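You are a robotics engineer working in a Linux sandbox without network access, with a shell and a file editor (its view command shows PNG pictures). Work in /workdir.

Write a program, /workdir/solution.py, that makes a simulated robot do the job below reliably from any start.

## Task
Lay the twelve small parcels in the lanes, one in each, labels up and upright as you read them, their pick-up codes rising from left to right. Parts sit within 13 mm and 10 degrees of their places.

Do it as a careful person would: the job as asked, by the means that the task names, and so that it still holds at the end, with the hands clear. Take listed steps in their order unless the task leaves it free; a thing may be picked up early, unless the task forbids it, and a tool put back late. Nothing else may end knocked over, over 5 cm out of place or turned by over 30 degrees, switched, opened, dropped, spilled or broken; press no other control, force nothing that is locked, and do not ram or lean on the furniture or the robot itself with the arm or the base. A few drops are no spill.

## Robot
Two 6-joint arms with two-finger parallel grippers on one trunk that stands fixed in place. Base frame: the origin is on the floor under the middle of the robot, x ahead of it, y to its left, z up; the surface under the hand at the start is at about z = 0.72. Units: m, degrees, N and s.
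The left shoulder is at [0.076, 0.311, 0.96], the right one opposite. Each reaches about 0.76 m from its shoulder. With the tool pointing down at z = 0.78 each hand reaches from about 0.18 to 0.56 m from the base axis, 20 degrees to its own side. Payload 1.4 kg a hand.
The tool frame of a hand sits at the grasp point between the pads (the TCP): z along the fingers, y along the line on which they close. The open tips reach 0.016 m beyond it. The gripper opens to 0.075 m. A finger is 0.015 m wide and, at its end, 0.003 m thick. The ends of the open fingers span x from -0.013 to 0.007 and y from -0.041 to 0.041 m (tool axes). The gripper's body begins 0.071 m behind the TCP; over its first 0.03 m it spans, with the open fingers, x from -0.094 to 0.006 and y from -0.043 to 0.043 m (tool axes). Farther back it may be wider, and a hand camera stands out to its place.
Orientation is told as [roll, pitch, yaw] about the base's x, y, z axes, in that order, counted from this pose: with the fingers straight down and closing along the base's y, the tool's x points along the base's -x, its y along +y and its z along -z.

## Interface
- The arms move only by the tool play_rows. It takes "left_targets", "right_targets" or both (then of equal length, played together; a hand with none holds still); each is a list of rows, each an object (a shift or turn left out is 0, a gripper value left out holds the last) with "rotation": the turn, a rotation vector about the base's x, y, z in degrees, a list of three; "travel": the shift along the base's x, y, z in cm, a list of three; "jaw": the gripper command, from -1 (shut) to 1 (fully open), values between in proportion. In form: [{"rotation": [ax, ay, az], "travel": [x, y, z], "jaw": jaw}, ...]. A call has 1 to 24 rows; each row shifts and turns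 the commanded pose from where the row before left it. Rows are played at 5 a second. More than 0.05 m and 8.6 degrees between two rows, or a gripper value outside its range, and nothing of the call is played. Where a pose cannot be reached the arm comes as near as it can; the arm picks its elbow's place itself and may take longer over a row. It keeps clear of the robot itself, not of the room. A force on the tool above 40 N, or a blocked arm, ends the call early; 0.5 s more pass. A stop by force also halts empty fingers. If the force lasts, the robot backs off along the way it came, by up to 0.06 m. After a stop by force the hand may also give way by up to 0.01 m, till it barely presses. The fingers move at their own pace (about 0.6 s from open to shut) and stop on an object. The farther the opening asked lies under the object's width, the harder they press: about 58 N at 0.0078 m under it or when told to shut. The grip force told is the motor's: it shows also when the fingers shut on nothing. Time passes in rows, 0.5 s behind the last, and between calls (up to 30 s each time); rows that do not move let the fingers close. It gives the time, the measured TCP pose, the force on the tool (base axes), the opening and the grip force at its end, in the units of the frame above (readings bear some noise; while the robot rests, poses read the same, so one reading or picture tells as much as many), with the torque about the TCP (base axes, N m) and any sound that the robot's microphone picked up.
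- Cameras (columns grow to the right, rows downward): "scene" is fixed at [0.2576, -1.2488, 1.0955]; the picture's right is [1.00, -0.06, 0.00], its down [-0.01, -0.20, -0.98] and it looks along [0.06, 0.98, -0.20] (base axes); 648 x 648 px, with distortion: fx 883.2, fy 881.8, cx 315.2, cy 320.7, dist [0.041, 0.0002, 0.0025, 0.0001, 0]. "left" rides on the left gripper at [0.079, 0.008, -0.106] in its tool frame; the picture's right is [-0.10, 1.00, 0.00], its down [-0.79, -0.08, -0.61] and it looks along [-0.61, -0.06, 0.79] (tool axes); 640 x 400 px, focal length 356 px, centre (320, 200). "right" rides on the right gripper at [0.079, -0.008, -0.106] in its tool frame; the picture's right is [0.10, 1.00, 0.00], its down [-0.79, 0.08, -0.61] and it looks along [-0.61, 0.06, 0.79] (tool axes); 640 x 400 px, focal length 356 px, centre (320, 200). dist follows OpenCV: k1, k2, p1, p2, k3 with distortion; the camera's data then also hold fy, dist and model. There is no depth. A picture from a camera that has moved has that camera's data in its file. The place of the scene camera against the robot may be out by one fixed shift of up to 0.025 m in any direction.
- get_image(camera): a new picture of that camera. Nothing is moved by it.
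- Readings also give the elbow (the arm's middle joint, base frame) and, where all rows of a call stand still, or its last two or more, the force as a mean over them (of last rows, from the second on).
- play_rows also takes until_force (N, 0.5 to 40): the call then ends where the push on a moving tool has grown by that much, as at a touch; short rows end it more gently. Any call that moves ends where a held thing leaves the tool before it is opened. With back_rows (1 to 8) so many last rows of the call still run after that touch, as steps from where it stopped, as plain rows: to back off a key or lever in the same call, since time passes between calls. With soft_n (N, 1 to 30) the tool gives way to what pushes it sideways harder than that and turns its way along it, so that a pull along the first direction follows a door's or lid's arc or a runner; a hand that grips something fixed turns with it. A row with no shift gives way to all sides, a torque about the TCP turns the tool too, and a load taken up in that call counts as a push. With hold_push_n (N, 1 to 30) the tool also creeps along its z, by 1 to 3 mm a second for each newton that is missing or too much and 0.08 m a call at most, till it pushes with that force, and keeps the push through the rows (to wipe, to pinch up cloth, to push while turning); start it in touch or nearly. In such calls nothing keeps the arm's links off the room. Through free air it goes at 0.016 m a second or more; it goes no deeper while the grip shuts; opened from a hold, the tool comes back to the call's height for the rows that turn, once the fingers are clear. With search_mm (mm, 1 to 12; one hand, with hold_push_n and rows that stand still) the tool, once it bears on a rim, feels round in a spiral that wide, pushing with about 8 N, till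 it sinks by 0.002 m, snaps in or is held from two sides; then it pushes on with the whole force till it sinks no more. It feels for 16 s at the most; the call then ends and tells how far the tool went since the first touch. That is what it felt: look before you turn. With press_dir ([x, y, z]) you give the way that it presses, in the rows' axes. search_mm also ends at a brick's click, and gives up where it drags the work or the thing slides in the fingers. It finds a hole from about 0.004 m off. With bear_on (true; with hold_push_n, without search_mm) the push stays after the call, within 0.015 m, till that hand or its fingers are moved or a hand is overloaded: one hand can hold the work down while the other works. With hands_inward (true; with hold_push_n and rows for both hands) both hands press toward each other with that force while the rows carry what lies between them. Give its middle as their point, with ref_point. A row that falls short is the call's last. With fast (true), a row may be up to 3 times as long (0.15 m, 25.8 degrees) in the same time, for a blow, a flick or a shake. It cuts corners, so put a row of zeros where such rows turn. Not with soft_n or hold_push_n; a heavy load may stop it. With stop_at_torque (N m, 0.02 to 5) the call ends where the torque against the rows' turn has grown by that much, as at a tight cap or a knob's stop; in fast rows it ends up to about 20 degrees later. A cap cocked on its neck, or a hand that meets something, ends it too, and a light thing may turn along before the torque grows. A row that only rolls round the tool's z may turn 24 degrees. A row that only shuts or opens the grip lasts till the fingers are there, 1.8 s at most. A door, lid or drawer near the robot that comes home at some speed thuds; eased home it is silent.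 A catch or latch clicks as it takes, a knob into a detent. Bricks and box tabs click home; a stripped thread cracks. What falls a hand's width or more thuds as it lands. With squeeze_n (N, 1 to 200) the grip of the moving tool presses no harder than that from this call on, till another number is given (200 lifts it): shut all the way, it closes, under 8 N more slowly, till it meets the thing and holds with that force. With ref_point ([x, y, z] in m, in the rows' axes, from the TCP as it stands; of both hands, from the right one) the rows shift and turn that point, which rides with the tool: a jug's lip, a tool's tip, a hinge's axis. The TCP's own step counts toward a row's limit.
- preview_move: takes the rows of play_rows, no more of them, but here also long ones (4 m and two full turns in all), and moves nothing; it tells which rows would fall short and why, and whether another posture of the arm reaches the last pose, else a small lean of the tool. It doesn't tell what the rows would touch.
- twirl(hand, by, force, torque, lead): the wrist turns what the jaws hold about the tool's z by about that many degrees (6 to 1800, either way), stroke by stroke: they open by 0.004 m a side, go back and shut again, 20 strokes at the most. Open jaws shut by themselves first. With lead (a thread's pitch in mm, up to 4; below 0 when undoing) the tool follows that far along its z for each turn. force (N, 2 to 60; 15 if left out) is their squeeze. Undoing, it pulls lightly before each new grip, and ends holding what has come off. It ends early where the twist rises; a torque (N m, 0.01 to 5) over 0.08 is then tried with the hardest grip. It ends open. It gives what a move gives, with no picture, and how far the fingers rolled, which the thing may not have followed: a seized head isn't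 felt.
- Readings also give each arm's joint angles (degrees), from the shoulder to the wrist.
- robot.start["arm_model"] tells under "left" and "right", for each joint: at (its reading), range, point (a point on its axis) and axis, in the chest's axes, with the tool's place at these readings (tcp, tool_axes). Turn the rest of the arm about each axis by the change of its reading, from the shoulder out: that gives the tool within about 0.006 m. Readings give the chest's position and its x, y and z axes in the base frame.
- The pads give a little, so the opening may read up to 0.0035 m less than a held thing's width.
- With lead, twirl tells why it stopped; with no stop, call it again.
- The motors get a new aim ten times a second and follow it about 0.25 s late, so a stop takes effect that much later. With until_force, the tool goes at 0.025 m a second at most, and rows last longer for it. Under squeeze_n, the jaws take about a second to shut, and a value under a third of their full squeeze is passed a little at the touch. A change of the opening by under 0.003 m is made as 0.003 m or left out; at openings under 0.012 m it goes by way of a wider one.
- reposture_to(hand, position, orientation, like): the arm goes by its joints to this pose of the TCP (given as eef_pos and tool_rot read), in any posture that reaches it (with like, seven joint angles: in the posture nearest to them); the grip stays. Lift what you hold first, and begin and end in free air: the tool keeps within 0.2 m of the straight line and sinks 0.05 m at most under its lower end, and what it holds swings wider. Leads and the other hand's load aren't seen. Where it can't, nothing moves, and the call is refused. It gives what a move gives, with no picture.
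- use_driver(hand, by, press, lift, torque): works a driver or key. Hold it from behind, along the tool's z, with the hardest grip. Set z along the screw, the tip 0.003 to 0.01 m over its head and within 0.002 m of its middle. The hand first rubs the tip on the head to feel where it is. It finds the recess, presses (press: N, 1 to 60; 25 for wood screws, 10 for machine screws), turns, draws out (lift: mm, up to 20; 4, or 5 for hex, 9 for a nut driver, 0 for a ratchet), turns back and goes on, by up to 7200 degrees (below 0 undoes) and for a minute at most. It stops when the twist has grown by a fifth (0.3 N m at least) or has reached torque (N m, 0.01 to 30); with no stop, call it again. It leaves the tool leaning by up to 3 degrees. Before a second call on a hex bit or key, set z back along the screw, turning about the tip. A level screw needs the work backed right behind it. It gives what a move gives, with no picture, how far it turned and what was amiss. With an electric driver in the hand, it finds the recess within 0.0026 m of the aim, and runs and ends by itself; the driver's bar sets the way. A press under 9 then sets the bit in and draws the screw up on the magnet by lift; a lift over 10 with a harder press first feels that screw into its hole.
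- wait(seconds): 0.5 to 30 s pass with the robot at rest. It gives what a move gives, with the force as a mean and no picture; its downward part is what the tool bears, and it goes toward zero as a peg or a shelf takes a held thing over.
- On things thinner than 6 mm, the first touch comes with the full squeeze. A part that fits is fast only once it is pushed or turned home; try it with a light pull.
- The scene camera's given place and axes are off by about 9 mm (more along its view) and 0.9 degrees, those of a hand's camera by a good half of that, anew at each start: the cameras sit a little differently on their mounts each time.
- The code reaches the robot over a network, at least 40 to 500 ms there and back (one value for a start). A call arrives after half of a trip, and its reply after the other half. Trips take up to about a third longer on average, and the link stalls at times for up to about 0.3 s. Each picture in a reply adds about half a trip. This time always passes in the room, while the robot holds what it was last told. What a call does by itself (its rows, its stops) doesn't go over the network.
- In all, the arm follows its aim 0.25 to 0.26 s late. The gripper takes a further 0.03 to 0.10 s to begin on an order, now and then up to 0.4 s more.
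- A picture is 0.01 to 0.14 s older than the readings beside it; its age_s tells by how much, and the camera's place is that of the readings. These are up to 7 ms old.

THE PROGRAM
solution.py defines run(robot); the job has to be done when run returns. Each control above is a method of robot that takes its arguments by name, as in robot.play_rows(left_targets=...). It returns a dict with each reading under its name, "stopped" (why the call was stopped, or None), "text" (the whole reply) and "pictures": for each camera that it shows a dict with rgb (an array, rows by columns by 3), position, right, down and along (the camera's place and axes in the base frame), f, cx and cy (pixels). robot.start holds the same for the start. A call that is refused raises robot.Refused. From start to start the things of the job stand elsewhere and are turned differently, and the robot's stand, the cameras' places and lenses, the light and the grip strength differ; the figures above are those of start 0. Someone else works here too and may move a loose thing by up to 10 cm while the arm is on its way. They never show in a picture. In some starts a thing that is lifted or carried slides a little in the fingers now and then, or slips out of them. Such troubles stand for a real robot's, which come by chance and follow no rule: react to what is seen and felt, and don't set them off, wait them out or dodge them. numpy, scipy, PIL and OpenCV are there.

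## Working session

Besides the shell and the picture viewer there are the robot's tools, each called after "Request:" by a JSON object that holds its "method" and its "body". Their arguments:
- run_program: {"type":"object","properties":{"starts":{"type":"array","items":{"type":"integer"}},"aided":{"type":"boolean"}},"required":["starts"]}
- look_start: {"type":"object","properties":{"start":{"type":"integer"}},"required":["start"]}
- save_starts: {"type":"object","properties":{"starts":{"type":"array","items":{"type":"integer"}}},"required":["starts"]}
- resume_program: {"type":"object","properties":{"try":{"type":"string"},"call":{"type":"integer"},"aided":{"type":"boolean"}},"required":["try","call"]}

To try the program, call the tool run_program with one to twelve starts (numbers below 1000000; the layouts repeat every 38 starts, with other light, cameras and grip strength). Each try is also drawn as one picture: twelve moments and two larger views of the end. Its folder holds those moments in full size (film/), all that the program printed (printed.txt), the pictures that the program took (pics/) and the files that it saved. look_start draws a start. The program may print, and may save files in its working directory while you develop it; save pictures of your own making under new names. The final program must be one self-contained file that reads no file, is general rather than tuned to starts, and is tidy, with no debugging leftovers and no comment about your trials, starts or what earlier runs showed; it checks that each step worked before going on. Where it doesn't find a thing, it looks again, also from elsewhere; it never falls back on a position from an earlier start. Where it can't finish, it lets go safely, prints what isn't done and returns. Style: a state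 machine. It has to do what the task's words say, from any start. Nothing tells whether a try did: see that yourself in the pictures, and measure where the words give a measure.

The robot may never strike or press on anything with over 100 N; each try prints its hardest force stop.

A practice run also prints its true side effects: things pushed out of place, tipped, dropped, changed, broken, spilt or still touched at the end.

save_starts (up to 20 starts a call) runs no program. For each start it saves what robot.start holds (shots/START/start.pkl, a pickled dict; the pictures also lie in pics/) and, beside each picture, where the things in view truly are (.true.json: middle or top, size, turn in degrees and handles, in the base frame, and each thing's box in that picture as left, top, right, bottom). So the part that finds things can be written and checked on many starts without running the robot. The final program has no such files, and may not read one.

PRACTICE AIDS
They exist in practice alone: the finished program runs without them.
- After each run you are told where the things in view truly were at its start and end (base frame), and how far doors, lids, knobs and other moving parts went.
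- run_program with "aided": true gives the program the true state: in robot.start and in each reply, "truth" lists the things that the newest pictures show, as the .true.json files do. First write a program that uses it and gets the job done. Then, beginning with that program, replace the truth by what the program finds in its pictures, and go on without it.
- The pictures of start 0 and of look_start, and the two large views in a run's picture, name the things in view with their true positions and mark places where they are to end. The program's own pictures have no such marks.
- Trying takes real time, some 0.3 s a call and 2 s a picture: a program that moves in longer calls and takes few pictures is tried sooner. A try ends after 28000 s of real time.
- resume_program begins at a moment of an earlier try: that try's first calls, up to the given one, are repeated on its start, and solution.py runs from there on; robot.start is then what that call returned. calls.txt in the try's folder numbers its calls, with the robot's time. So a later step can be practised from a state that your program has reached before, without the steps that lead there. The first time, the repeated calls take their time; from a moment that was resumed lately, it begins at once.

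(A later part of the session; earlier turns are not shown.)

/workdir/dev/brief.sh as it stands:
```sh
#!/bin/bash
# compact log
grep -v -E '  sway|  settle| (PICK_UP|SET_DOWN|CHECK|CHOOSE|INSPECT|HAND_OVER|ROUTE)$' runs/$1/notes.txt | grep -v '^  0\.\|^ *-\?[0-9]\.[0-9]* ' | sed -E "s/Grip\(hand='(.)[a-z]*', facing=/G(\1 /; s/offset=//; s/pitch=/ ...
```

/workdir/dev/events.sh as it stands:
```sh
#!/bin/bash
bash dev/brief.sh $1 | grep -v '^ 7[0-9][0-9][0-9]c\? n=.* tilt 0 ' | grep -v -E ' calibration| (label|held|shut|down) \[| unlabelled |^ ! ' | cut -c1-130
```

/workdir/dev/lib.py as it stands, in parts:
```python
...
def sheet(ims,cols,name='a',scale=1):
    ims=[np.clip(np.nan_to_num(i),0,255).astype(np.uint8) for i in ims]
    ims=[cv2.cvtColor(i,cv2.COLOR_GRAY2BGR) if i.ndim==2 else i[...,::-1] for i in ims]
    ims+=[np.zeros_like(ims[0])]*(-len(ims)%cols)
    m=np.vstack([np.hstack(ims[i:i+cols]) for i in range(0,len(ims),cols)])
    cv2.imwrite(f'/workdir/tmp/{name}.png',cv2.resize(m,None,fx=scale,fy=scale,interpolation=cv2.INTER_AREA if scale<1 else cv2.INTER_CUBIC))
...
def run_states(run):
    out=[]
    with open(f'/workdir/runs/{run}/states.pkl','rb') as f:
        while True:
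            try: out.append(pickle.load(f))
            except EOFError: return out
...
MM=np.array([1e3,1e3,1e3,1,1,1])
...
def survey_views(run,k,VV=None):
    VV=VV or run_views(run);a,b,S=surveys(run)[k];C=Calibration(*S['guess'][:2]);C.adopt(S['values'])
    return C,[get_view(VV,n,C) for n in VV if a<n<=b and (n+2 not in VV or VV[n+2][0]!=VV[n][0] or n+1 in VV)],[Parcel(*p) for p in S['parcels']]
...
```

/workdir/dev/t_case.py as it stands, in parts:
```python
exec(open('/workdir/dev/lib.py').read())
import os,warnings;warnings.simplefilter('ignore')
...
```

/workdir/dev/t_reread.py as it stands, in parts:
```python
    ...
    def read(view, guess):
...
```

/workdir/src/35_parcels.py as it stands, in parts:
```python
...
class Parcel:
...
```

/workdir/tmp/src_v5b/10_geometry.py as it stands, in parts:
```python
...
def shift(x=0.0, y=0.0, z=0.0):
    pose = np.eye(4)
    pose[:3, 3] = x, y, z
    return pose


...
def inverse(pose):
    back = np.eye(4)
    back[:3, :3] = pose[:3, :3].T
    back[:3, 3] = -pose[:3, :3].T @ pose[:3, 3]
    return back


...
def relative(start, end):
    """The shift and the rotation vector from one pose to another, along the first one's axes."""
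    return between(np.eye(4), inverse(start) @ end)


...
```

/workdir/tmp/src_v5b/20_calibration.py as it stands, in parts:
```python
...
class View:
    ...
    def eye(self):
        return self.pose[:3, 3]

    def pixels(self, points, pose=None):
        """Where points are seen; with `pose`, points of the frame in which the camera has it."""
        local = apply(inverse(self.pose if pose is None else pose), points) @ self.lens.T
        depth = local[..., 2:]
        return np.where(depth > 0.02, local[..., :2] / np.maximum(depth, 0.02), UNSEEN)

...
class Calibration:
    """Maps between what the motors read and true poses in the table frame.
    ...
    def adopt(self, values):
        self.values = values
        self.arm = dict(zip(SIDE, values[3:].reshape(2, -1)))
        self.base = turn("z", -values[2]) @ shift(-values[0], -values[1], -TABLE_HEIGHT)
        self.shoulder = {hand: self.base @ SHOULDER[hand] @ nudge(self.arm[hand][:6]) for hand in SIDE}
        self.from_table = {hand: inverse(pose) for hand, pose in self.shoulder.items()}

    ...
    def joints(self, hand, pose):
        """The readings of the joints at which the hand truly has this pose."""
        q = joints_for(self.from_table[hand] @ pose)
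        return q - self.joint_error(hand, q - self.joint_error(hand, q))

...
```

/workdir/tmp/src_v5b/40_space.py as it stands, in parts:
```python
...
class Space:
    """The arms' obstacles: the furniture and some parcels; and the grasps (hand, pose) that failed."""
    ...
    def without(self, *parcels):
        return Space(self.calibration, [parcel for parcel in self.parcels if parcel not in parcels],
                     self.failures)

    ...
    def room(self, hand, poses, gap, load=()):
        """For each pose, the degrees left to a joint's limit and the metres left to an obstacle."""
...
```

Request:
{"method": "run_program", "body": {"starts": [111,76,77,78,79,80,81,82,83,84,85,86]}}

```text
start 111: the program ran to its end; ended at 2558 s after 1365 calls; force stops 0; side effects: none; picture: runs/021_start111/film.png
truly, at the start (base frame, m): small parcel middle [0.289, -0.127, 0.737], turned -90.0 degrees; small parcel middle [0.567, -0.115, 0.738], turned 180.0 degrees; small parcel middle [0.291, 0.127, 0.734], turned 71.0 degrees; small parcel middle [0.275, -0.329, 0.741], turned -107.0 degrees; small parcel middle [0.281, 0.258, 0.735], turned 69.0 degrees; small parcel middle [0.304, 0.48, 0.738], turned -153.0 degrees; small parcel middle [0.47, 0.374, 0.747], turned -90.0 degrees; small parcel middle [0.287, -0.048, 0.741], turned 92.0 degrees; small parcel middle [0.279, 0.356, 0.739], turned -90.0 degrees; small parcel middle [0.47, 0.086, 0.746], turned -90.0 degrees; small parcel middle [0.3, -0.223, 0.737], turned 94.0 degrees; small parcel middle [0.282, 0.031, 0.739], turned -94.0 degrees
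truly, at the end (base frame, m): small parcel middle [0.467, 0.446, 0.749], turned -90.0 degrees; small parcel middle [0.467, 0.374, 0.75], turned -90.0 degrees; small parcel middle [0.466, 0.302, 0.746], turned -90.0 degrees; small parcel middle [0.466, 0.229, 0.753], turned -90.0 degrees; small parcel middle [0.465, 0.158, 0.747], turned -90.0 degrees; small parcel middle [0.469, 0.085, 0.75], turned -90.0 degrees; small parcel middle [0.468, 0.011, 0.747], turned -91.0 degrees; small parcel middle [0.465, -0.059, 0.753], turned -90.0 degrees; small parcel middle [0.465, -0.131, 0.751], turned -91.0 degrees; small parcel middle [0.468, -0.201, 0.746], turned -89.0 degrees; small parcel middle [0.464, -0.275, 0.749], turned -91.0 degrees; small parcel middle [0.463, -0.347, 0.751], turned -90.0 degrees
PICK_UP ended early: stopped in row 6 (left hand): the held thing left the tool; the commanded pose is now the measured one
SET_DOWN ended early: stopped in row 14 (right hand): the held thing left the tool; the commanded pose is now the measured one
SET_DOWN ended early: stopped in row 8 (right hand): the held thing left the tool; the commanded pose is now the measured one
PICK_UP ended early: stopped in row 6 (right hand): the held thing left the tool; the commanded pose is now the measured one
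SET_DOWN ended early: stopped in row 9 (left hand): the held thing left the tool; the commanded pose is now the measured one
RECOVER ended early: the left hand fell short
All parcels lie in their lanes.

start 76: the program ran to its end; ended at 1340 s after 602 calls; force stops 2, the hardest at 40 N; side effects: none; picture: runs/021_start76/film.png
truly, at the start (base frame, m): 
truly, at the end (base frame, m): small parcel middle [0.568, 0.446, 0.749], turned -89.0 degrees; small parcel middle [0.565, 0.372, 0.75], turned -90.0 degrees; small parcel middle [0.565, 0.301, 0.746], turned -90.0 degrees; small parcel middle [0.567, 0.227, 0.753], turned -91.0 degrees; small parcel middle [0.567, 0.157, 0.747], turned -90.0 degrees; small parcel middle [0.569, 0.085, 0.75], turned -90.0 degrees; small parcel middle [0.567, 0.013, 0.747], turned -90.0 degrees; small parcel middle [0.566, -0.058, 0.753], turned -90.0 degrees; small parcel middle [0.567, -0.131, 0.751], turned -90.0 degrees; small parcel middle [0.572, -0.204, 0.746], turned -89.0 degrees; small parcel middle [0.564, -0.274, 0.749], turned -90.0 degrees; small parcel middle [0.562, -0.347, 0.751], turned -88.0 degrees
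PICK_UP ended early: stopped in row 7 (left hand): the held thing left the tool; the commanded pose is now the measured one
SET_DOWN ended early: stopped in row 5 (right hand): the force on the tool passed its limit at 40 N (the readings are from after the stop); the commanded pose is now the measured one
SET_DOWN ended early: stopped in row 3 (right hand): the force on the tool passed its limit at 40 N (the readings are from after the stop); the commanded pose is now the measured one
SET_DOWN ended early: stopped in row 6 (right hand): the held thing left the tool; the commanded pose is now the measured one
All parcels lie in their lanes.

start 77: the program ran to its end; ended at 842 s after 458 calls; force stops 0; side effects: none; picture: runs/021_start77/film.png
truly, at the start (base frame, m): 
truly, at the end (base frame, m): small parcel middle [0.517, 0.443, 0.749], turned -90.0 degrees; small parcel middle [0.515, 0.372, 0.75], turned -90.0 degrees; small parcel middle [0.515, 0.3, 0.746], turned -90.0 degrees; small parcel middle [0.518, 0.233, 0.753], turned -88.0 degrees; small parcel middle [0.519, 0.154, 0.747], turned -89.0 degrees; small parcel middle [0.517, 0.083, 0.75], turned -90.0 degrees; small parcel middle [0.517, 0.011, 0.747], turned -90.0 degrees; small parcel middle [0.515, -0.06, 0.753], turned -90.0 degrees; small parcel middle [0.518, -0.131, 0.751], turned -91.0 degrees; small parcel middle [0.519, -0.206, 0.746], turned -91.0 degrees; small parcel middle [0.513, -0.275, 0.752], turned -90.0 degrees; small parcel middle [0.514, -0.348, 0.751], turned -88.0 degrees
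SET_DOWN ended early: stopped in row 6 (left hand): the held thing left the tool; the commanded pose is now the measured one
All parcels lie in their lanes.

start 78: the program ran to its end; ended at 804 s after 448 calls; force stops 0; side effects: none; picture: runs/021_start78/film.png
truly, at the start (base frame, m): 
truly, at the end (base frame, m): small parcel middle [0.569, 0.395, 0.749], turned -90.0 degrees; small parcel middle [0.566, 0.323, 0.75], turned -90.0 degrees; small parcel middle [0.567, 0.25, 0.746], turned -91.0 degrees; small parcel middle [0.565, 0.178, 0.753], turned -90.0 degrees; small parcel middle [0.568, 0.106, 0.747], turned -90.0 degrees; small parcel middle [0.568, 0.034, 0.75], turned -90.0 degrees; small parcel middle [0.566, -0.038, 0.747], turned -90.0 degrees; small parcel middle [0.564, -0.109, 0.753], turned -90.0 degrees; small parcel middle [0.567, -0.181, 0.751], turned -91.0 degrees; small parcel middle [0.568, -0.254, 0.746], turned -89.0 degrees; small parcel middle [0.564, -0.324, 0.749], turned -90.0 degrees; small parcel middle [0.565, -0.396, 0.751], turned -90.0 degrees; door lever middle [0.189, 0.822, 1.021], turned to -0.0 degrees (shut 0.0, open 40.0)
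truly, parts that move: door lever turns from 0 (shut) to 40 (open) degrees: -0 at the start, -0 to -0 on the way, -0 at the end
All parcels lie in their lanes.

start 79: the program ran to its end; ended at 828 s after 482 calls; force stops 0; side effects: none; picture: runs/021_start79/film.png
truly, at the start (base frame, m): 
truly, at the end (base frame, m): small parcel middle [0.571, 0.445, 0.749], turned -90.0 degrees; small parcel middle [0.566, 0.373, 0.75], turned -90.0 degrees; small parcel middle [0.569, 0.301, 0.746], turned -89.0 degrees; small parcel middle [0.567, 0.229, 0.753], turned -89.0 degrees; small parcel middle [0.569, 0.157, 0.747], turned -90.0 degrees; small parcel middle [0.568, 0.085, 0.75], turned -89.0 degrees; small parcel middle [0.569, 0.01, 0.747], turned -90.0 degrees; small parcel middle [0.568, -0.057, 0.753], turned -90.0 degrees; small parcel middle [0.569, -0.127, 0.751], turned -92.0 degrees; small parcel middle [0.567, -0.2, 0.746], turned -89.0 degrees; small parcel middle [0.565, -0.275, 0.749], turned -91.0 degrees; small parcel middle [0.567, -0.347, 0.751], turned -90.0 degrees
truly, parts that move: door lever turns from 0 (shut) to 40 (open) degrees: -0 at the start, -0 to -0 on the way, -0 at the end
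SET_DOWN ended early: stopped in row 4 (right hand): the held thing left the tool; the commanded pose is now the measured one
SET_DOWN ended early: stopped in row 7 (left hand): the held thing left the tool; the commanded pose is now the measured one
All parcels lie in their lanes.

start 80: the program ran to its end; ended at 1013 s after 601 calls; force stops 0; side effects: none; picture: runs/021_start80/film.png
truly, at the start (base frame, m): 
truly, at the end (base frame, m): small parcel middle [0.466, 0.345, 0.749], turned -90.0 degrees; small parcel middle [0.464, 0.274, 0.753], turned -90.0 degrees; small parcel middle [0.465, 0.202, 0.746], turned -91.0 degrees; small parcel middle [0.467, 0.128, 0.753], turned -90.0 degrees; small parcel middle [0.466, 0.054, 0.747], turned -90.0 degrees; small parcel middle [0.467, -0.015, 0.75], turned -90.0 degrees; small parcel middle [0.467, -0.087, 0.747], turned -90.0 degrees; small parcel middle [0.466, -0.159, 0.753], turned -90.0 degrees; small parcel middle [0.462, -0.232, 0.751], turned -91.0 degrees; small parcel middle [0.466, -0.302, 0.746], turned -89.0 degrees; small parcel middle [0.463, -0.373, 0.749], turned -90.0 degrees; small parcel middle [0.464, -0.445, 0.751], turned -90.0 degrees; door lever middle [0.089, 0.772, 1.021], turned to -0.0 degrees (shut 0.0, open 40.0)
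truly, parts that move: door lever turns from 0 (shut) to 40 (open) degrees: -0 at the start, -0 to -0 on the way, -0 at the end
All parcels lie in their lanes.

start 81: the program ran to its end; ended at 718 s after 416 calls; force stops 0; side effects: none; picture: runs/021_start81/film.png
truly, at the start (base frame, m): 
truly, at the end (base frame, m): small parcel middle [0.515, 0.444, 0.749], turned -90.0 degrees; small parcel middle [0.516, 0.373, 0.75], turned -90.0 degrees; small parcel middle [0.515, 0.3, 0.746], turned -90.0 degrees; small parcel middle [0.517, 0.228, 0.753], turned -90.0 degrees; small parcel middle [0.519, 0.156, 0.747], turned -90.0 degrees; small parcel middle [0.516, 0.084, 0.75], turned -90.0 degrees; small parcel middle [0.517, 0.011, 0.747], turned -91.0 degrees; small parcel middle [0.516, -0.06, 0.753], turned -91.0 degrees; small parcel middle [0.517, -0.131, 0.751], turned -91.0 degrees; small parcel middle [0.517, -0.204, 0.746], turned -89.0 degrees; small parcel middle [0.514, -0.275, 0.749], turned -90.0 degrees; small parcel middle [0.513, -0.347, 0.751], turned -90.0 degrees
All parcels lie in their lanes.

start 82: the program ran to its end; ended at 1000 s after 553 calls; force stops 0; side effects: none; picture: runs/021_start82/film.png
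truly, at the start (base frame, m): 
truly, at the end (base frame, m): small parcel middle [0.62, 0.395, 0.749], turned -89.0 degrees; small parcel middle [0.619, 0.323, 0.75], turned -90.0 degrees; small parcel middle [0.62, 0.251, 0.746], turned -90.0 degrees; small parcel middle [0.616, 0.184, 0.753], turned -88.0 degrees; small parcel middle [0.62, 0.107, 0.747], turned -90.0 degrees; small parcel middle [0.622, 0.035, 0.75], turned -90.0 degrees; small parcel middle [0.62, -0.037, 0.747], turned -90.0 degrees; small parcel middle [0.618, -0.11, 0.753], turned -90.0 degrees; small parcel middle [0.619, -0.18, 0.751], turned -89.0 degrees; small parcel middle [0.622, -0.252, 0.746], turned -89.0 degrees; small parcel middle [0.616, -0.326, 0.749], turned -90.0 degrees; small parcel middle [0.617, -0.395, 0.751], turned -90.0 degrees; door lever middle [0.239, 0.822, 1.021], turned to -0.0 degrees (shut 0.0, open 40.0)
truly, parts that move: door lever turns from 0 (shut) to 40 (open) degrees: -0 at the start, -0 to -0 on the way, -0 at the end
PICK_UP ended early: stopped in row 7 (left hand): the held thing left the tool; the commanded pose is now the measured one
SET_DOWN ended early: stopped in row 7 (left hand): the held thing left the tool; the commanded pose is now the measured one
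All parcels lie in their lanes.

start 83: the program ran to its end; ended at 850 s after 465 calls; force stops 0; side effects: none; picture: runs/021_start83/film.png
truly, at the start (base frame, m): small parcel middle [0.356, -0.138, 0.737], turned 67.0 degrees; small parcel middle [0.57, -0.13, 0.75], turned -90.0 degrees; small parcel middle [0.403, 0.142, 0.734], turned -87.0 degrees; small parcel middle [0.365, -0.351, 0.741], turned 57.0 degrees; small parcel middle [0.358, 0.233, 0.735], turned 101.0 degrees; small parcel middle [0.387, 0.439, 0.738], turned 51.0 degrees; small parcel middle [0.57, 0.372, 0.747], turned -92.0 degrees; small parcel middle [0.394, -0.028, 0.741], turned 89.0 degrees; small parcel middle [0.391, 0.324, 0.739], turned 92.0 degrees; small parcel middle [0.57, 0.086, 0.746], turned -90.0 degrees; small parcel middle [0.388, -0.238, 0.737], turned 96.0 degrees; small parcel middle [0.37, 0.059, 0.739], turned -99.0 degrees
truly, at the end (base frame, m): small parcel middle [0.567, 0.445, 0.749], turned -90.0 degrees; small parcel middle [0.567, 0.371, 0.75], turned -90.0 degrees; small parcel middle [0.568, 0.3, 0.746], turned -90.0 degrees; small parcel middle [0.566, 0.227, 0.753], turned -89.0 degrees; small parcel middle [0.569, 0.155, 0.747], turned -90.0 degrees; small parcel middle [0.568, 0.085, 0.75], turned -89.0 degrees; small parcel middle [0.566, 0.012, 0.747], turned -90.0 degrees; small parcel middle [0.567, -0.058, 0.753], turned -90.0 degrees; small parcel middle [0.567, -0.13, 0.751], turned -90.0 degrees; small parcel middle [0.573, -0.205, 0.746], turned -90.0 degrees; small parcel middle [0.568, -0.275, 0.749], turned -90.0 degrees; small parcel middle [0.567, -0.346, 0.751], turned -90.0 degrees
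All parcels lie in their lanes.

start 84: the program ran to its end; ended at 1286 s after 600 calls; force stops 0; side effects: none; picture: runs/021_start84/film.png
truly, at the start (base frame, m): 
truly, at the end (base frame, m): small parcel middle [0.619, 0.443, 0.749], turned -90.0 degrees; small parcel middle [0.617, 0.372, 0.75], turned -90.0 degrees; small parcel middle [0.62, 0.299, 0.746], turned -90.0 degrees; small parcel middle [0.616, 0.228, 0.753], turned -89.0 degrees; small parcel middle [0.617, 0.157, 0.747], turned -90.0 degrees; small parcel middle [0.62, 0.084, 0.75], turned -90.0 degrees; small parcel middle [0.617, 0.011, 0.747], turned -90.0 degrees; small parcel middle [0.618, -0.057, 0.753], turned -90.0 degrees; small parcel middle [0.616, -0.131, 0.751], turned -91.0 degrees; small parcel middle [0.618, -0.201, 0.746], turned -90.0 degrees; small parcel middle [0.616, -0.274, 0.749], turned -90.0 degrees; small parcel middle [0.615, -0.347, 0.751], turned -89.0 degrees; door lever middle [0.239, 0.872, 1.021], turned to -0.0 degrees (shut 0.0, open 40.0)
truly, parts that move: door lever turns from 0 (shut) to 40 (open) degrees: -0 at the start, -0 to -0 on the way, -0 at the end
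SET_DOWN ended early: stopped in row 4 (right hand): the held thing left the tool; the commanded pose is now the measured one
All parcels lie in their lanes.

start 85: the program ran to its end; ended at 767 s after 417 calls; force stops 0; side effects: none; picture: runs/021_start85/film.png
truly, at the start (base frame, m): small parcel middle [0.424, -0.192, 0.737], turned -96.0 degrees; small parcel middle [0.62, -0.18, 0.75], turned -90.0 degrees; small parcel middle [0.471, 0.074, 0.734], turned -68.0 degrees; small parcel middle [0.415, -0.446, 0.741], turned -149.0 degrees; small parcel middle [0.407, 0.184, 0.735], turned 78.0 degrees; small parcel middle [0.432, 0.437, 0.738], turned 5.0 degrees; small parcel middle [0.62, 0.324, 0.747], turned -90.0 degrees; small parcel middle [0.422, -0.116, 0.741], turned 88.0 degrees; small parcel middle [0.444, 0.273, 0.739], turned -90.0 degrees; small parcel middle [0.62, 0.036, 0.746], turned -90.0 degrees; small parcel middle [0.402, -0.301, 0.737], turned 91.0 degrees; small parcel middle [0.403, -0.042, 0.739], turned -86.0 degrees
truly, at the end (base frame, m): small parcel middle [0.619, 0.393, 0.749], turned -89.0 degrees; small parcel middle [0.617, 0.322, 0.75], turned -90.0 degrees; small parcel middle [0.617, 0.251, 0.746], turned -90.0 degrees; small parcel middle [0.617, 0.178, 0.753], turned -90.0 degrees; small parcel middle [0.619, 0.107, 0.747], turned -90.0 degrees; small parcel middle [0.618, 0.035, 0.75], turned -90.0 degrees; small parcel middle [0.617, -0.035, 0.747], turned -90.0 degrees; small parcel middle [0.616, -0.108, 0.753], turned -90.0 degrees; small parcel middle [0.616, -0.181, 0.751], turned -89.0 degrees; small parcel middle [0.616, -0.253, 0.746], turned -90.0 degrees; small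 parcel middle [0.616, -0.324, 0.749], turned -90.0 degrees; small parcel middle [0.616, -0.396, 0.751], turned -87.0 degrees; door lever middle [0.239, 0.822, 1.021], turned to -0.0 degrees (shut 0.0, open 40.0)
truly, parts that move: door lever turns from 0 (shut) to 40 (open) degrees: -0 at the start, -0 to -0 on the way, -0 at the end
All parcels lie in their lanes.

start 86: the program ran to its end; ended at 766 s after 402 calls; force stops 0; side effects: none; picture: runs/021_start86/film.png
truly, at the start (base frame, m): 
truly, at the end (base frame, m): small parcel middle [0.466, 0.495, 0.749], turned -90.0 degrees; small parcel middle [0.468, 0.425, 0.75], turned -91.0 degrees; small parcel middle [0.469, 0.351, 0.746], turned -91.0 degrees; small parcel middle [0.467, 0.278, 0.753], turned -89.0 degrees; small parcel middle [0.468, 0.207, 0.747], turned -90.0 degrees; small parcel middle [0.465, 0.135, 0.75], turned -90.0 degrees; small parcel middle [0.467, 0.062, 0.747], turned -90.0 degrees; small parcel middle [0.465, -0.009, 0.756], turned -90.0 degrees; small parcel middle [0.466, -0.08, 0.751], turned -91.0 degrees; small parcel middle [0.47, -0.154, 0.746], turned -89.0 degrees; small parcel middle [0.467, -0.224, 0.749], turned -91.0 degrees; small parcel middle [0.466, -0.296, 0.751], turned -91.0 degrees
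All parcels lie in their lanes.
```

```bash
cd /workdir && python - <<'E'
import json
d=json.load(open('/workdir/shots/7/pics/000_scene.true.json'))
for t in d['things']: print(t['centre'],t['size'],t.get('tilt'))
print({k:v for k,v in d.items() if k!='things'})
E
ls runs/021_start77 runs/021_start77/film; bash dev/events.sh 021_start76 | grep -v '^ 7' | head -120
```

```text
[0.356, -0.138, 0.737] [0.053, 0.122, 0.033] 0
[0.57, -0.13, 0.75] [0.05, 0.116, 0.036] 0
[0.403, 0.142, 0.734] [0.056, 0.124, 0.029] 0
[0.365, -0.351, 0.741] [0.052, 0.119, 0.042] 0
[0.358, 0.233, 0.735] [0.052, 0.114, 0.03] 180
[0.387, 0.439, 0.738] [0.055, 0.124, 0.036] 0
[0.57, 0.372, 0.747] [0.052, 0.12, 0.031] 0
[0.394, -0.028, 0.741] [0.05, 0.118, 0.042] 180
[0.391, 0.324, 0.739] [0.056, 0.122, 0.039] 0
[0.57, 0.086, 0.746] [0.052, 0.124, 0.029] 0
[0.388, -0.238, 0.737] [0.052, 0.116, 0.034] 0
[0.37, 0.059, 0.739] [0.054, 0.119, 0.038] 0
{'time_s': 0.0}
runs/021_start77:
calls.txt
film
film.png
notes.txt
pics
printed.txt
solution.py
states.pkl
views.pkl

runs/021_start77/film:
00_0s.png
01_24s.png
02_77s.png
03_116s.png
04_155s.png
05_206s.png
06_273s.png
07_343s.png
08_427s.png
09_529s.png
10_693s.png
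11_842s.png
 0 0 0.0 ORIENT
 3 6 2.8 SURVEY
 57 315 124.8 parcels 12 
 ?c n=0 [-194.6 187.2 14.9] yaw -0.6 tilt 180 [112.3 51.2 29.8]
 ?c n=0 [-209.4 -108.2 21.3] yaw -2.6 tilt 180 [117.4 47.7 42.6]
 57 317 124.8 move None [-0.195 0.187 0.015] -1 G(l 0, 0.025, -10, roll=0) False
 59 329 142.1 box [ 96.1 100. ] [ 1.4 -0.9 -0. 0. 0. -0.5]
 66 353 162.7 read [((0.93), 7102, ([-36.9, -1.6, -1.3, 0.6, 0.3, -0.3]))]
 66 353 162.7 grasp [ 3.3 3.2 -0.3 1. 0.3 1.2] -0.025
 69 363 171.2 taken [ 1.3 1.3 -1.8 0.2 0.4 0.2] 0.0514 0.0514
 80 399 196.7 move None [-0.209 -0.108 0.021] -3 G(l 0, 0.025, -10, roll=0) False
 83 409 208.7 box [87.4 99.6] [ 0.1 1.2 -0. 0. 0. -0.3]
 90 432 229.8 read [((0.93), 7208, ([-37. , -1.2, -1.4, 0.3, -0.3, -0.4]))]
 90 432 229.8 grasp [ 2.2 1.6 -0.1 0.2 1.4 0.2] -0.025
 93 440 238.3 taken [ 0.4 0.4 -0.6 -0.3 0.4 -0. ] 0.05 0.05
 96 449 247.9 onward 1.8581 [-0.165 -0.096 0. ] 0.0
 103 469 262.1 move 7415 [-0.195 -0.008 0.019] 11 G(r 0, 0.0, -10, roll=0) (([-0.004, -0.396, 0.012]), 0)
 117 508 292.5 move 7012 [-0.206 -0.194 0.016] -6 G(l 0, 0.0, -26, roll=0) (([-0.004, 0.396, 0.012]), 0)
 127 533 319.1 STOP stopped in row 7 (left hand): the held thing left the tool; the commanded pose is now the measured one
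 127 533 319.1 RECOVER
 128 536 324.2 SURVEY
 174 624 391.7 parcels 12 
 174 628 391.7 move 7146 [-0. 0.325 0.027] 0 G(l 0, 0.0, -42, roll=0) (([-0.004, -0.036, 0.012]), 0)
 182 656 422.2 held False 0.0507
 188 673 432.8 move 7304 [-0.001 0.035 0.026] 0 G(r 0, 0.0, -42, roll=0) (([-0.004, -0.252, 0.012]), 0)
 200 698 463.9 held False 0.0507
 206 709 474.5 move 7120 [-0.224 0.461 0.018] 95 G(l 0, 0.0, -26, roll=0) (([-0.004, 0.036, 0.012]), 0)
 225 751 516.7 move 7102 [-0.002 -0.106 0.027] 1 G(l 0, 0.0, -42, roll=0) (([-0.004, 0.108, 0.012]), 0)
 239 787 545.1 move 7208 [-0.166 -0.094 0.021] 0 G(r 0, 0.0, -18, roll=0) (([-0.004, -0.108, 0.012]), 0)
 249 813 571.7 STOP stopped in row 5 (right hand): the force on the tool passed its limit at 40 N (the readings are from after the
 249 813 571.7 RECOVER
 249 814 571.7 onward 1.7694 [-0.165 -0.096 0. ] 0.0
 250 817 573.9 STOP stopped in row 3 (right hand): the force on the tool passed its limit at 40 N (the readings are from after the
 250 817 573.9 RECOVER
 250 817 573.9 onward 1.7743 [-0.165 -0.072 0. ] 0.0
 258 839 589.4 move 7208 [-0.166 -0.07 0.021] 0 G(r 0, 0.0, -34, roll=0) (([-0.004, -0.108, 0.012]), 0)
 271 867 616.7 move 7340 [-0.194 -0.337 0.016] -154 G(r 180, 0.0, 0, roll=0) (([-0.145, -0.336, 0. ]), 105)
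 285 900 647.8 move 7340 [-0.145 -0.337 0.016] 105 G(r 0, 0.0, -10, roll=0) (([-0.004, -0.324, 0.012]), 0)
 302 943 686.6 move 7012 [-0.185 -0.204 0.016] 28 G(r 0, 0.0, 0, roll=0) (([-0.165, -0.144, 0. ]), 0)
 316 976 716.2 move 7012 [-0.167 -0.143 0.016] 0 G(l 0, 0.0, -18, roll=0) (([-0.004, 0.396, 0.012]), 0)
 332 1019 754.5 move 7035 [-0.195 0.09 0.014] -172 G(l 180, 0.0, 0, roll=0) (([-0.185, 0.096, 0. ]), 60)
 348 1059 791.0 move 7035 [-0.186 0.094 0.014] 60 G(l 0, 0.0, -18, roll=0) (([-0.004, 0.252, 0.012]), 0)
 366 1098 830.5 move 7021 [ 0.002 -0.178 0.029] 0 G(r 0, 0.0, -18, roll=0) (([-0.145, 0.072, 0. ]), 75)
 374 1118 855.5 STOP stopped in row 6 (right hand): the held thing left the tool; the commanded pose is now the measured one
 374 1118 855.5 RECOVER
 375 1121 860.1 SURVEY
 426 1278 971.1 parcels 11 
 426 1281 971.1 move 7021 [-0.042 -0.106 0.071] 22 G(r 0, 0.0, -10, roll=0) (([-0.145, 0.024, 0. ]), 75)
 441 1319 1014.1 SURVEY
 485 1402 1083.4 parcels 12 
 485 1404 1083.4 move 7021 [-0.145 0.022 0.017] 75 G(l 0, 0.0, -18, roll=0) (([-0.004, 0.324, 0.012]), 0)
 500 1438 1132.3 move 7280 [-0.19 0.326 0.018] 2 G(l 0, 0.0, 0, roll=0) (([-0.165, 0.072, 0. ]), 0)
 513 1463 1161.7 move 7280 [-0.165 0.072 0.018] 0 G(r 0, 0.0, -18, roll=0) (([-0.004, -0.18 , 0.012]), 0)
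 527 1493 1195.9 move 7053 [-0.212 -0.461 0.021] 95 G(r 180, 0.0, 0, roll=0) (([-0.145, -0.12 , 0. ]), -90)
 542 1522 1232.6 move 7053 [-0.145 -0.12 0.02 ] -90 G(l 0, 0.0, -18, roll=0) (([-0.004, 0.18 , 0.012]), 0)
 558 1555 1271.0 SURVEY
 602 1641 1340.1 parcels 12 
```

View /workdir/runs/021_start77/film.png

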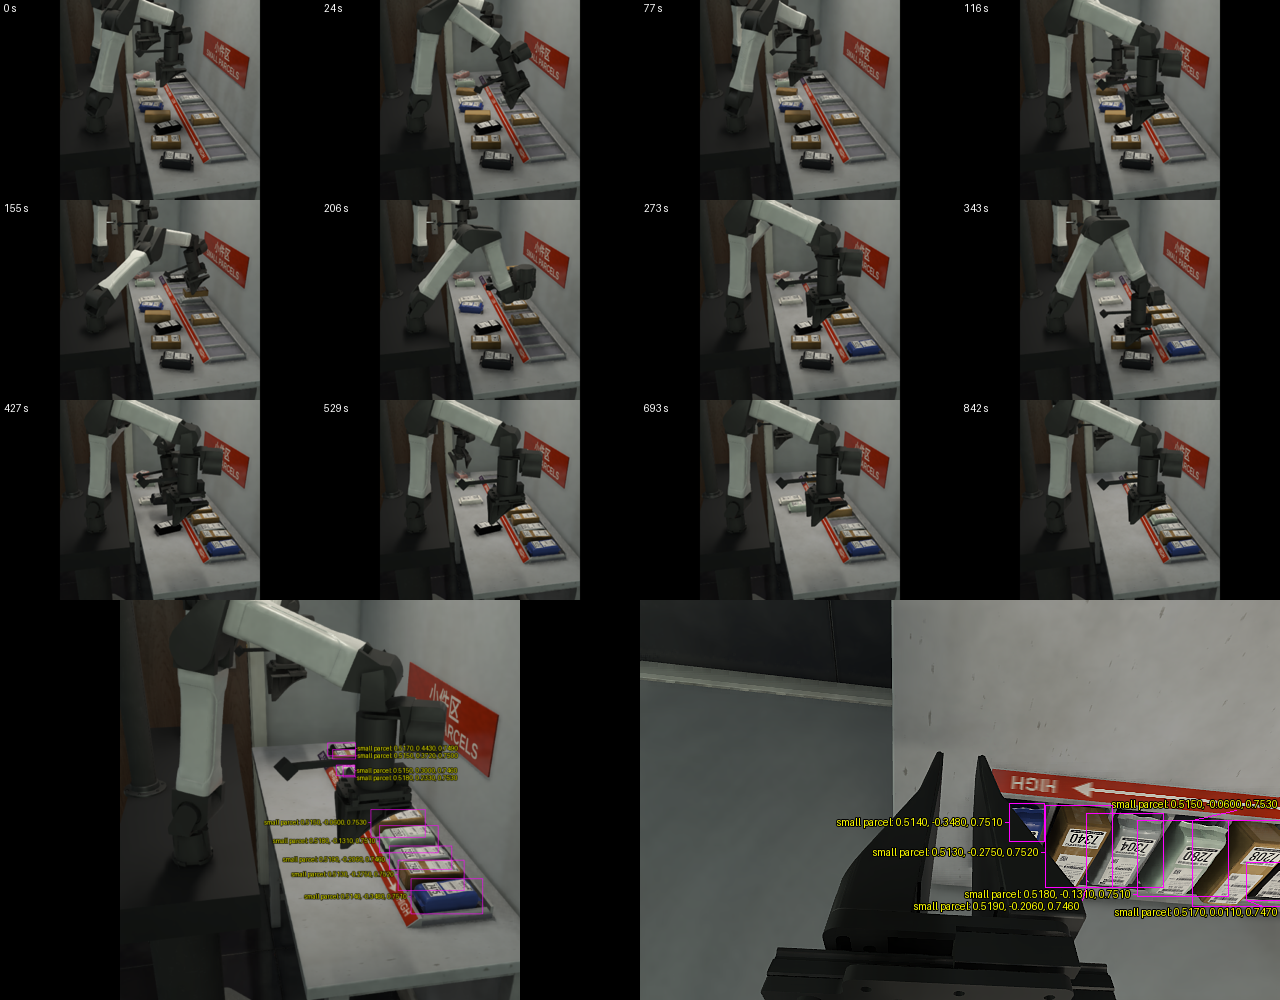

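```bash
cd /workdir && export OMP_NUM_THREADS=1 OPENBLAS_NUM_THREADS=1 && python - <<'E'
exec(open('/workdir/dev/lib.py').read())
ims=[]
for run,k,pt in (('021_start77',0,(-.07,-.324,.012)),('021_start77',-1,(-.07,-.324,.012))):
    C,V,P=survey_views(run,k);pt=np.array(pt);n=0
    for v in sorted(V,key=lambda v:-v.eye[0]):
        q=v.pixels(pt[None])[0]
        if (q>[70,50]).all() and (q<[570,350]).all() and not np.isnan(v.grey[int(q[1]),int(q[0])]) and n<6:
            n+=1;s=4
            im=cv2.resize(v.rgb[int(q[1])-50:int(q[1])+50,int(q[0])-60:int(q[0])+60],None,fx=s,fy=s,interpolation=cv2.INTER_CUBIC)
            for x,z,c in ((-.073,.017,(0,255,0)),(-.065,.018,(0,255,255)),(-.065,.012,(255,0,255))):
                for dy in (-.02,.02):
                    u=(v.pixels(np.array([[x,pt[1]+dy,z]]))[0]-[int(q[0])-60,int(q[1])-50]+.5)*s
                    cv2.circle(im,tuple(u.astype(int).tolist()),2,c,-1)
            cv2.putText(im,str(np.round(v.eye*1e3)),(5,15),0,.5,(255,255,0),1);ims.append(im)
    ims+=[ims[0]*0]*(6-n)
sheet(ims,3)
E
```

```text
(no output)
```

View /workdir/tmp/a.png

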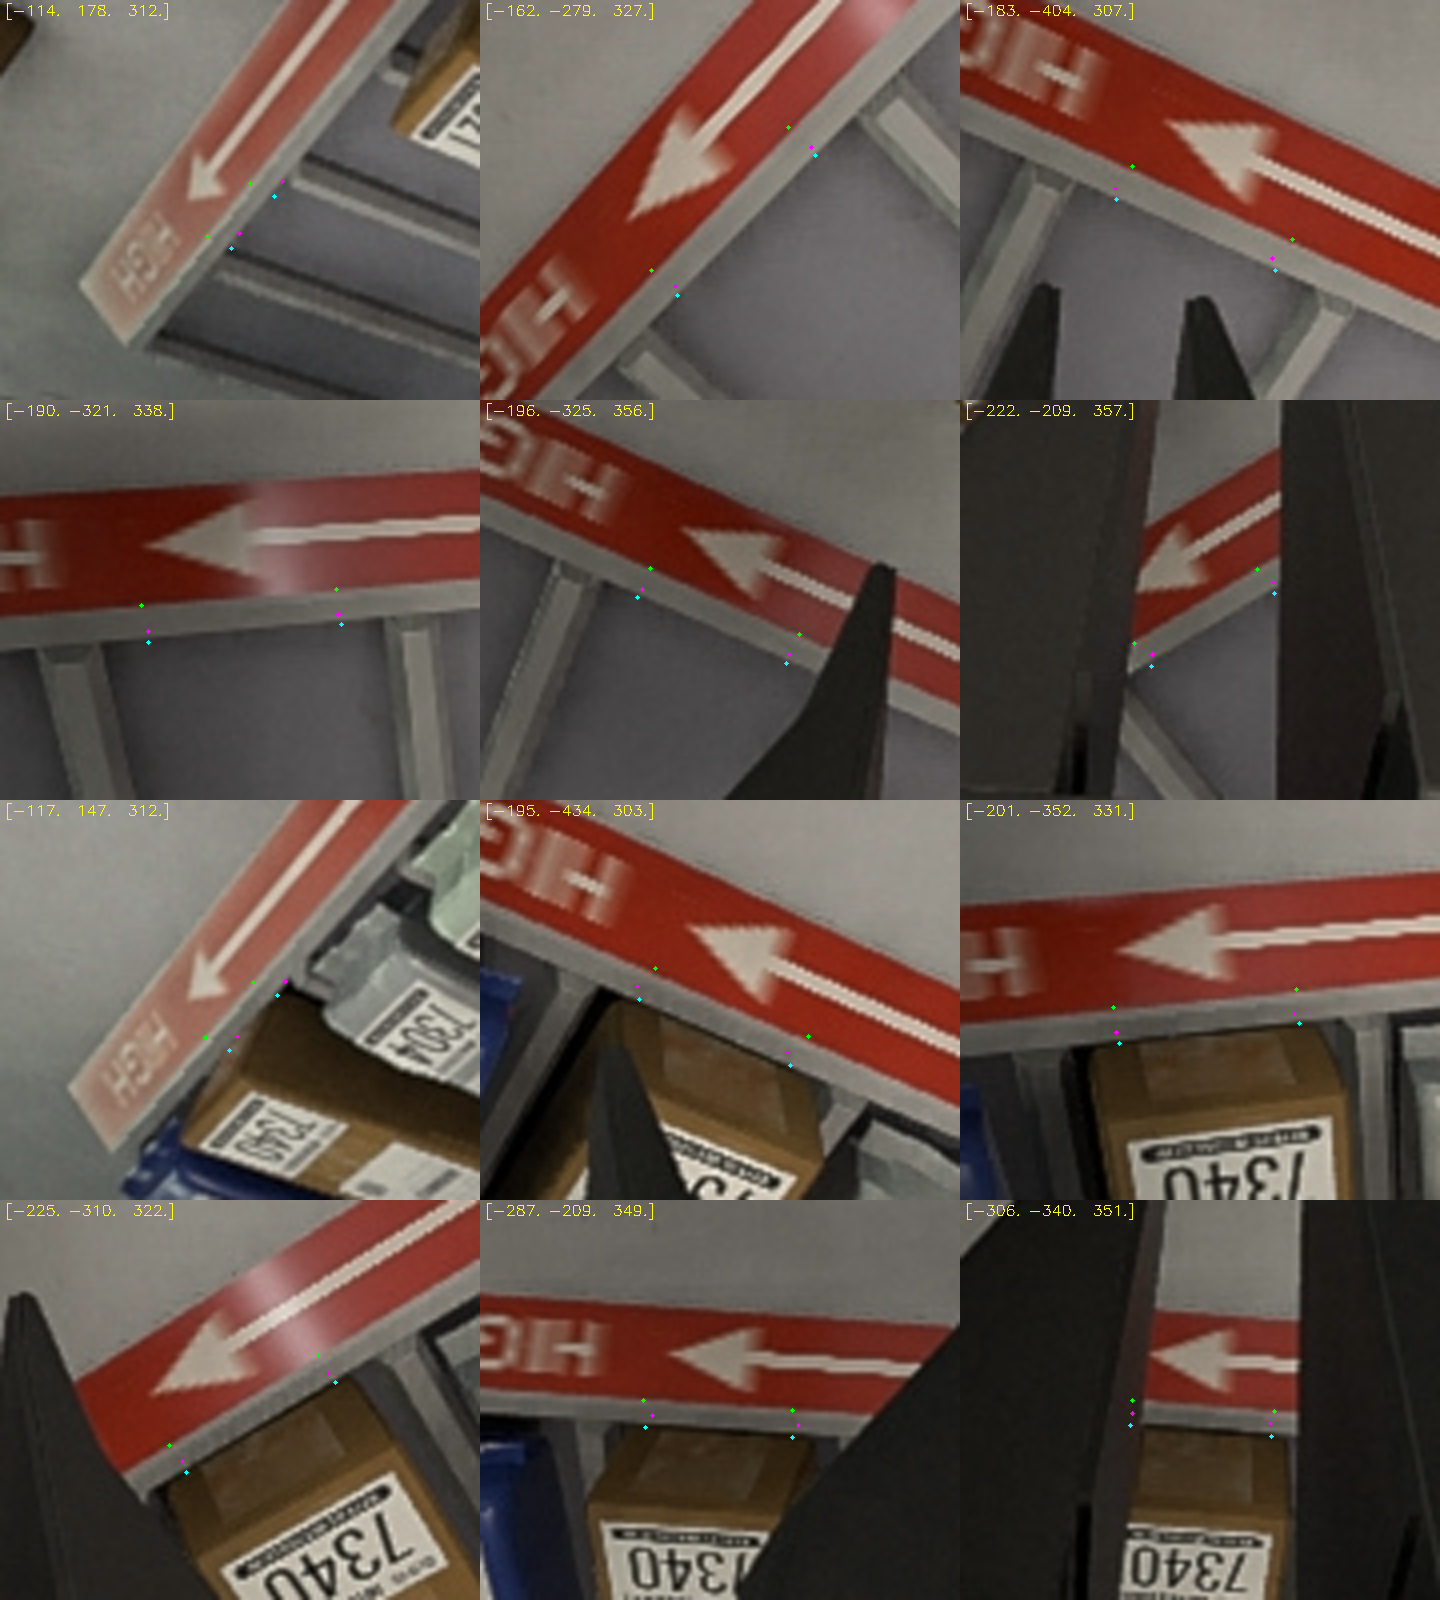

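```bash
cd /workdir && awk '$1>=239 && $1<=260 || ($1=="!" && $2>=239 && $2<=260)' runs/021_start76/notes.txt | cut -c1-200; sed -n 243,253p runs/021_start76/calls.txt | cut -c1-400; ls runs/021_start76/film runs/021_start76/pics | head -20
```

```text
 239  784  545.1   sway [-0.1  0.2 -0.3] 99.2763
 239  784  545.1 label [-0.9 -0.3 -1.   0.2  0.3 -0.3]
 239  784  545.1 CHOOSE
 239  787  545.1 move (7, 2, 0, 8) [-0.166 -0.094  0.021] 0 Grip(hand='right', facing=0, offset=0.0, pitch=-18, roll=0) (array([-0.004, -0.108,  0.012]), 0)
 239  787  545.1 INSPECT
 242  794  555.8   sway [ 0.6 -0.   0.4] 106.8334
 242  794  555.8 label [ 0.1 -0.2 -0.2 -0.6  0.4  0.1]
 242  794  555.8 PICK_UP
 243  796  558.4   settle [-1.3 -0.5 -1.7 -0.1  0.1 -0.1] 102.12 [-0.6, 0.1, -0.6]
 244  798  561.0   settle [ 2.3  1.2  1.9  0.1 -0.1 -0.1] 103.1034 [0.7, -0.9, 0.7]
 245  801  563.2 shut [-0.5 -0.2 -0.7 -0.1  0.2  0.3] 0.05 23.1
 246  804  565.6 SET_DOWN
 248  810  568.8   sway [-0.7 -0.4 -1. ] 35.2754
 248  810  568.8 held [-0.3  0.8 -6.6 -0.1 -2.8  0.1] 0.05
   ! 249 stopped in row 5 (right hand): the force on the tool passed its limit at 40 N (the readings are from after the stop); the commanded pose is now the measured one ['stopped in row 5 (right hand
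 249  813  571.7 STOP stopped in row 5 (right hand): the force on the tool passed its limit at 40 N (the readings are from after the stop); the commanded pose is now the measured one
 249  813  571.7 RECOVER
 249  813  571.7 ROUTE
 249  814  571.7 onward 1.7694 [-0.165 -0.096  0.   ] 0.0
 249  814  571.7 SET_DOWN
   ! 250 stopped in row 3 (right hand): the force on the tool passed its limit at 40 N (the readings are from after the stop); the commanded pose is now the measured one ['stopped in row 3 (right hand
 250  817  573.9 STOP stopped in row 3 (right hand): the force on the tool passed its limit at 40 N (the readings are from after the stop); the commanded pose is now the measured one
 250  817  573.9 RECOVER
 250  817  573.9 ROUTE
 250  817  573.9 onward 1.7743 [-0.165 -0.072  0.   ] 0.0
 250  817  573.9 SET_DOWN
 252  825  579.0   sway [-0.3 -0.5 -0.9] 87.7402
 252  825  579.0 held [ -1.2   0.8  -7.8  -0.4 -10.2   0. ] 0.05
 253  828  582.3   settle [-0.7  1.5  4.4  0.6 -1.5 -0.5] 83.9611 [0.0, -0.3, -1.1]
 254  830  584.0   settle [-0.3 -0.3 -1.3  0.1 -0.  -0.2] 82.0479 [-0.7, -0.1, -2.7]
 255  832  585.9   settle [ 0.   0.3  0.1 -0.2  0.2 -0.1] 82.0403 [-0.6, -0.8, -0.3]
 255  832  585.9 down [ 0.   0.3  0.1 -0.2  0.2 -0.1] [-0.6, -0.8, -0.3]
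 256  833  587.2 CHECK
 258  836  589.4   sway [ 0.2 -0.   0.5] 86.3319
 258  836  589.4 label [-0.9  1.6 -0.2 -0.8 -0.4  0.1]
 258  836  589.4 CHOOSE
 258  839  589.4 move (7, 2, 0, 8) [-0.166 -0.07   0.021] 0 Grip(hand='right', facing=0, offset=0.0, pitch=-34, roll=0) (array([-0.004, -0.108,  0.012]), 0)
 258  839  589.4 INSPECT
 260  844  595.2   sway [ 0.1 -0.3  0.5] 115.7374
 260  844  595.2 label [ 0.3 -2.5  0.3 -0.8  0.2 -0. ]
 260  844  595.2 PICK_UP
243 558.4 s play_rows
244 561.0 s play_rows
245 563.2 s play_rows
246 565.6 s play_rows
247 568.8 s play_rows
248 569.4 s get_image
249 571.7 s play_rows
250 573.9 s play_rows
251 579.0 s play_rows
252 579.4 s get_image
253 582.3 s play_rows
runs/021_start76/film:
00_0s.png
01_37s.png
02_98s.png
03_163s.png
04_236s.png
05_333s.png
06_430s.png
07_595s.png
08_823s.png
09_1014s.png
10_1184s.png
11_1340s.png

runs/021_start76/pics:
000_left.json
000_left.png
000_right.json
000_right.png
000_scene.json
```

```bash
cd /workdir && export OMP_NUM_THREADS=1 && grep -l "passed its limit" runs/0{1[3-9],2*}*/printed.txt | while read f; do echo $f $(grep -o "^[A-Z_]* ended early.*limit at [0-9]* N" $f | sed -E 's/ended early: stopped in row [0-9]+//; s/: the force.*limit at//' | tr '\n' ';'); done; python - <<'E'
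exec(open('/workdir/dev/lib.py').read())
S=[s for s in run_states('021_start76') if 246<=s['call']<=250]
for s in S:
    C=Calibration(*s['guess'][:2]);C.adopt(s['values']);P=[Parcel(*p) for p in s['parcels']];p=P[s['chosen']]
    print(s['call'],s['state'],relative(np.eye(4),s['hold'])*MM,s['seat'][:3,3])
    if s['call']<250 and s['state']!='SET_DOWN' or s['call']==246:
        rel=s['seat']@shift(z=p.size[2]/2+.001)@inverse(s['hold'])
        for z in (0,.018,.04,.115-rel[2,3]):
            q=(shift(z=z)@rel)[None];print('   ',z,C.joints('right',q)[0],Space(C,P).without(p).room('right',q,.05))
E
sed -n 1,333p src/20_calibration.py | grep -n "def \|^class " 
```

```text
runs/013_start16/printed.txt SET_DOWN (right hand) 40 N;SET_DOWN (right hand) 40 N;
runs/021_start76/printed.txt SET_DOWN (right hand) 40 N;SET_DOWN (right hand) 40 N;
246 SET_DOWN [ -3.14   0.   -10.7    0.    17.77   0.  ] [-0.   -0.11  0.01]
    0 [ 27.53  67.8   45.95  44.13  -8.98 -27.88] (array([23.95]), array([0.01]))
    0.018 [ 27.51  66.59  44.21  47.08  -8.97 -27.86] (array([22.21]), array([0.02]))
    0.04 [ 27.48  65.62  41.11  51.15  -8.97 -27.83] (array([19.11]), array([0.03]))
    0.06989910449380227 [ 27.44  65.6   34.35  57.93  -8.96 -27.79] (array([12.35]), array([0.04]))
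249 RECOVER [ -3.99   0.   -15.36   0.    14.96   0.  ] [-0.   -0.11  0.01]
    0 [ 27.11  72.84  34.55  53.06  -7.66 -27.76] (array([12.55]), array([0.01]))
    0.018 [ 27.09  72.34  31.47  56.64  -7.65 -27.74] (array([9.47]), array([0.02]))
    0.04 [ 27.06  73.22  24.7   62.53  -7.65 -27.72] (array([2.7]), array([0.03]))
    0.06517761109952963 [ 27.03  75.35  14.73  70.35  -7.64 -27.68] (array([-7.27]), array([-1.]))
249 SET_DOWN [ -3.99   0.   -15.36   0.    14.96   0.  ] [-0.17 -0.1   0.  ]
250 RECOVER [ -3.99   0.   -15.36   0.    14.96   0.  ] [-0.17 -0.1   0.  ]
250 SET_DOWN [ -3.99   0.   -15.36   0.    14.96   0.  ] [-0.17 -0.07  0.  ]
5:def camera_mount(side):
24:class View:
27:    def __init__(self, hand, picture, gap):
38:    def place(self, calibration):
41:    def hide_gripper(self, mount, margin, fingers=(1, -1)):
50:    def colour(self):
53:    def silhouette(self, corners, pose=None, margin=0):
63:    def eye(self):
66:    def pixels(self, points, pose=None):
72:    def rays(self, pixels):
75:    def ground(self, height):
81:    def sample(self, image, points):
86:    def red(self):
97:class Calibration:
110:    def __init__(self, rack_x=0.0, rack_y=0.0):
115:    def adopt(self, values):
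122:    def mount(self, hand):
125:    def joint_error(self, hand, q):
132:    def hand_pose(self, hand, q):
135:    def camera_pose(self, view):
138:    def joints(self, hand, pose):
143:    def fit(self, views):
158:    def improve(self, views, sightings, tips, scatter):
192:    def slopes(self, change):
201:    def tip_misses(self, tips):
206:def fingertips(views):
231:def scan(view, image, points, along, across, reach):
240:def sighting(view, points, along, across, offsets, found):
246:def together(parts):
250:def red_border(view, red, points, along, outward, reach, blank):
260:def strip_line(x_z, ys):
264:def strip_sides(view, reach):
271:def strip_outline(view, reach):
279:def brightness_edge(view, image, points, along, across, reach, half_width=None):
299:def rack_edges(view, reach):
316:def locate_rack(views):
```

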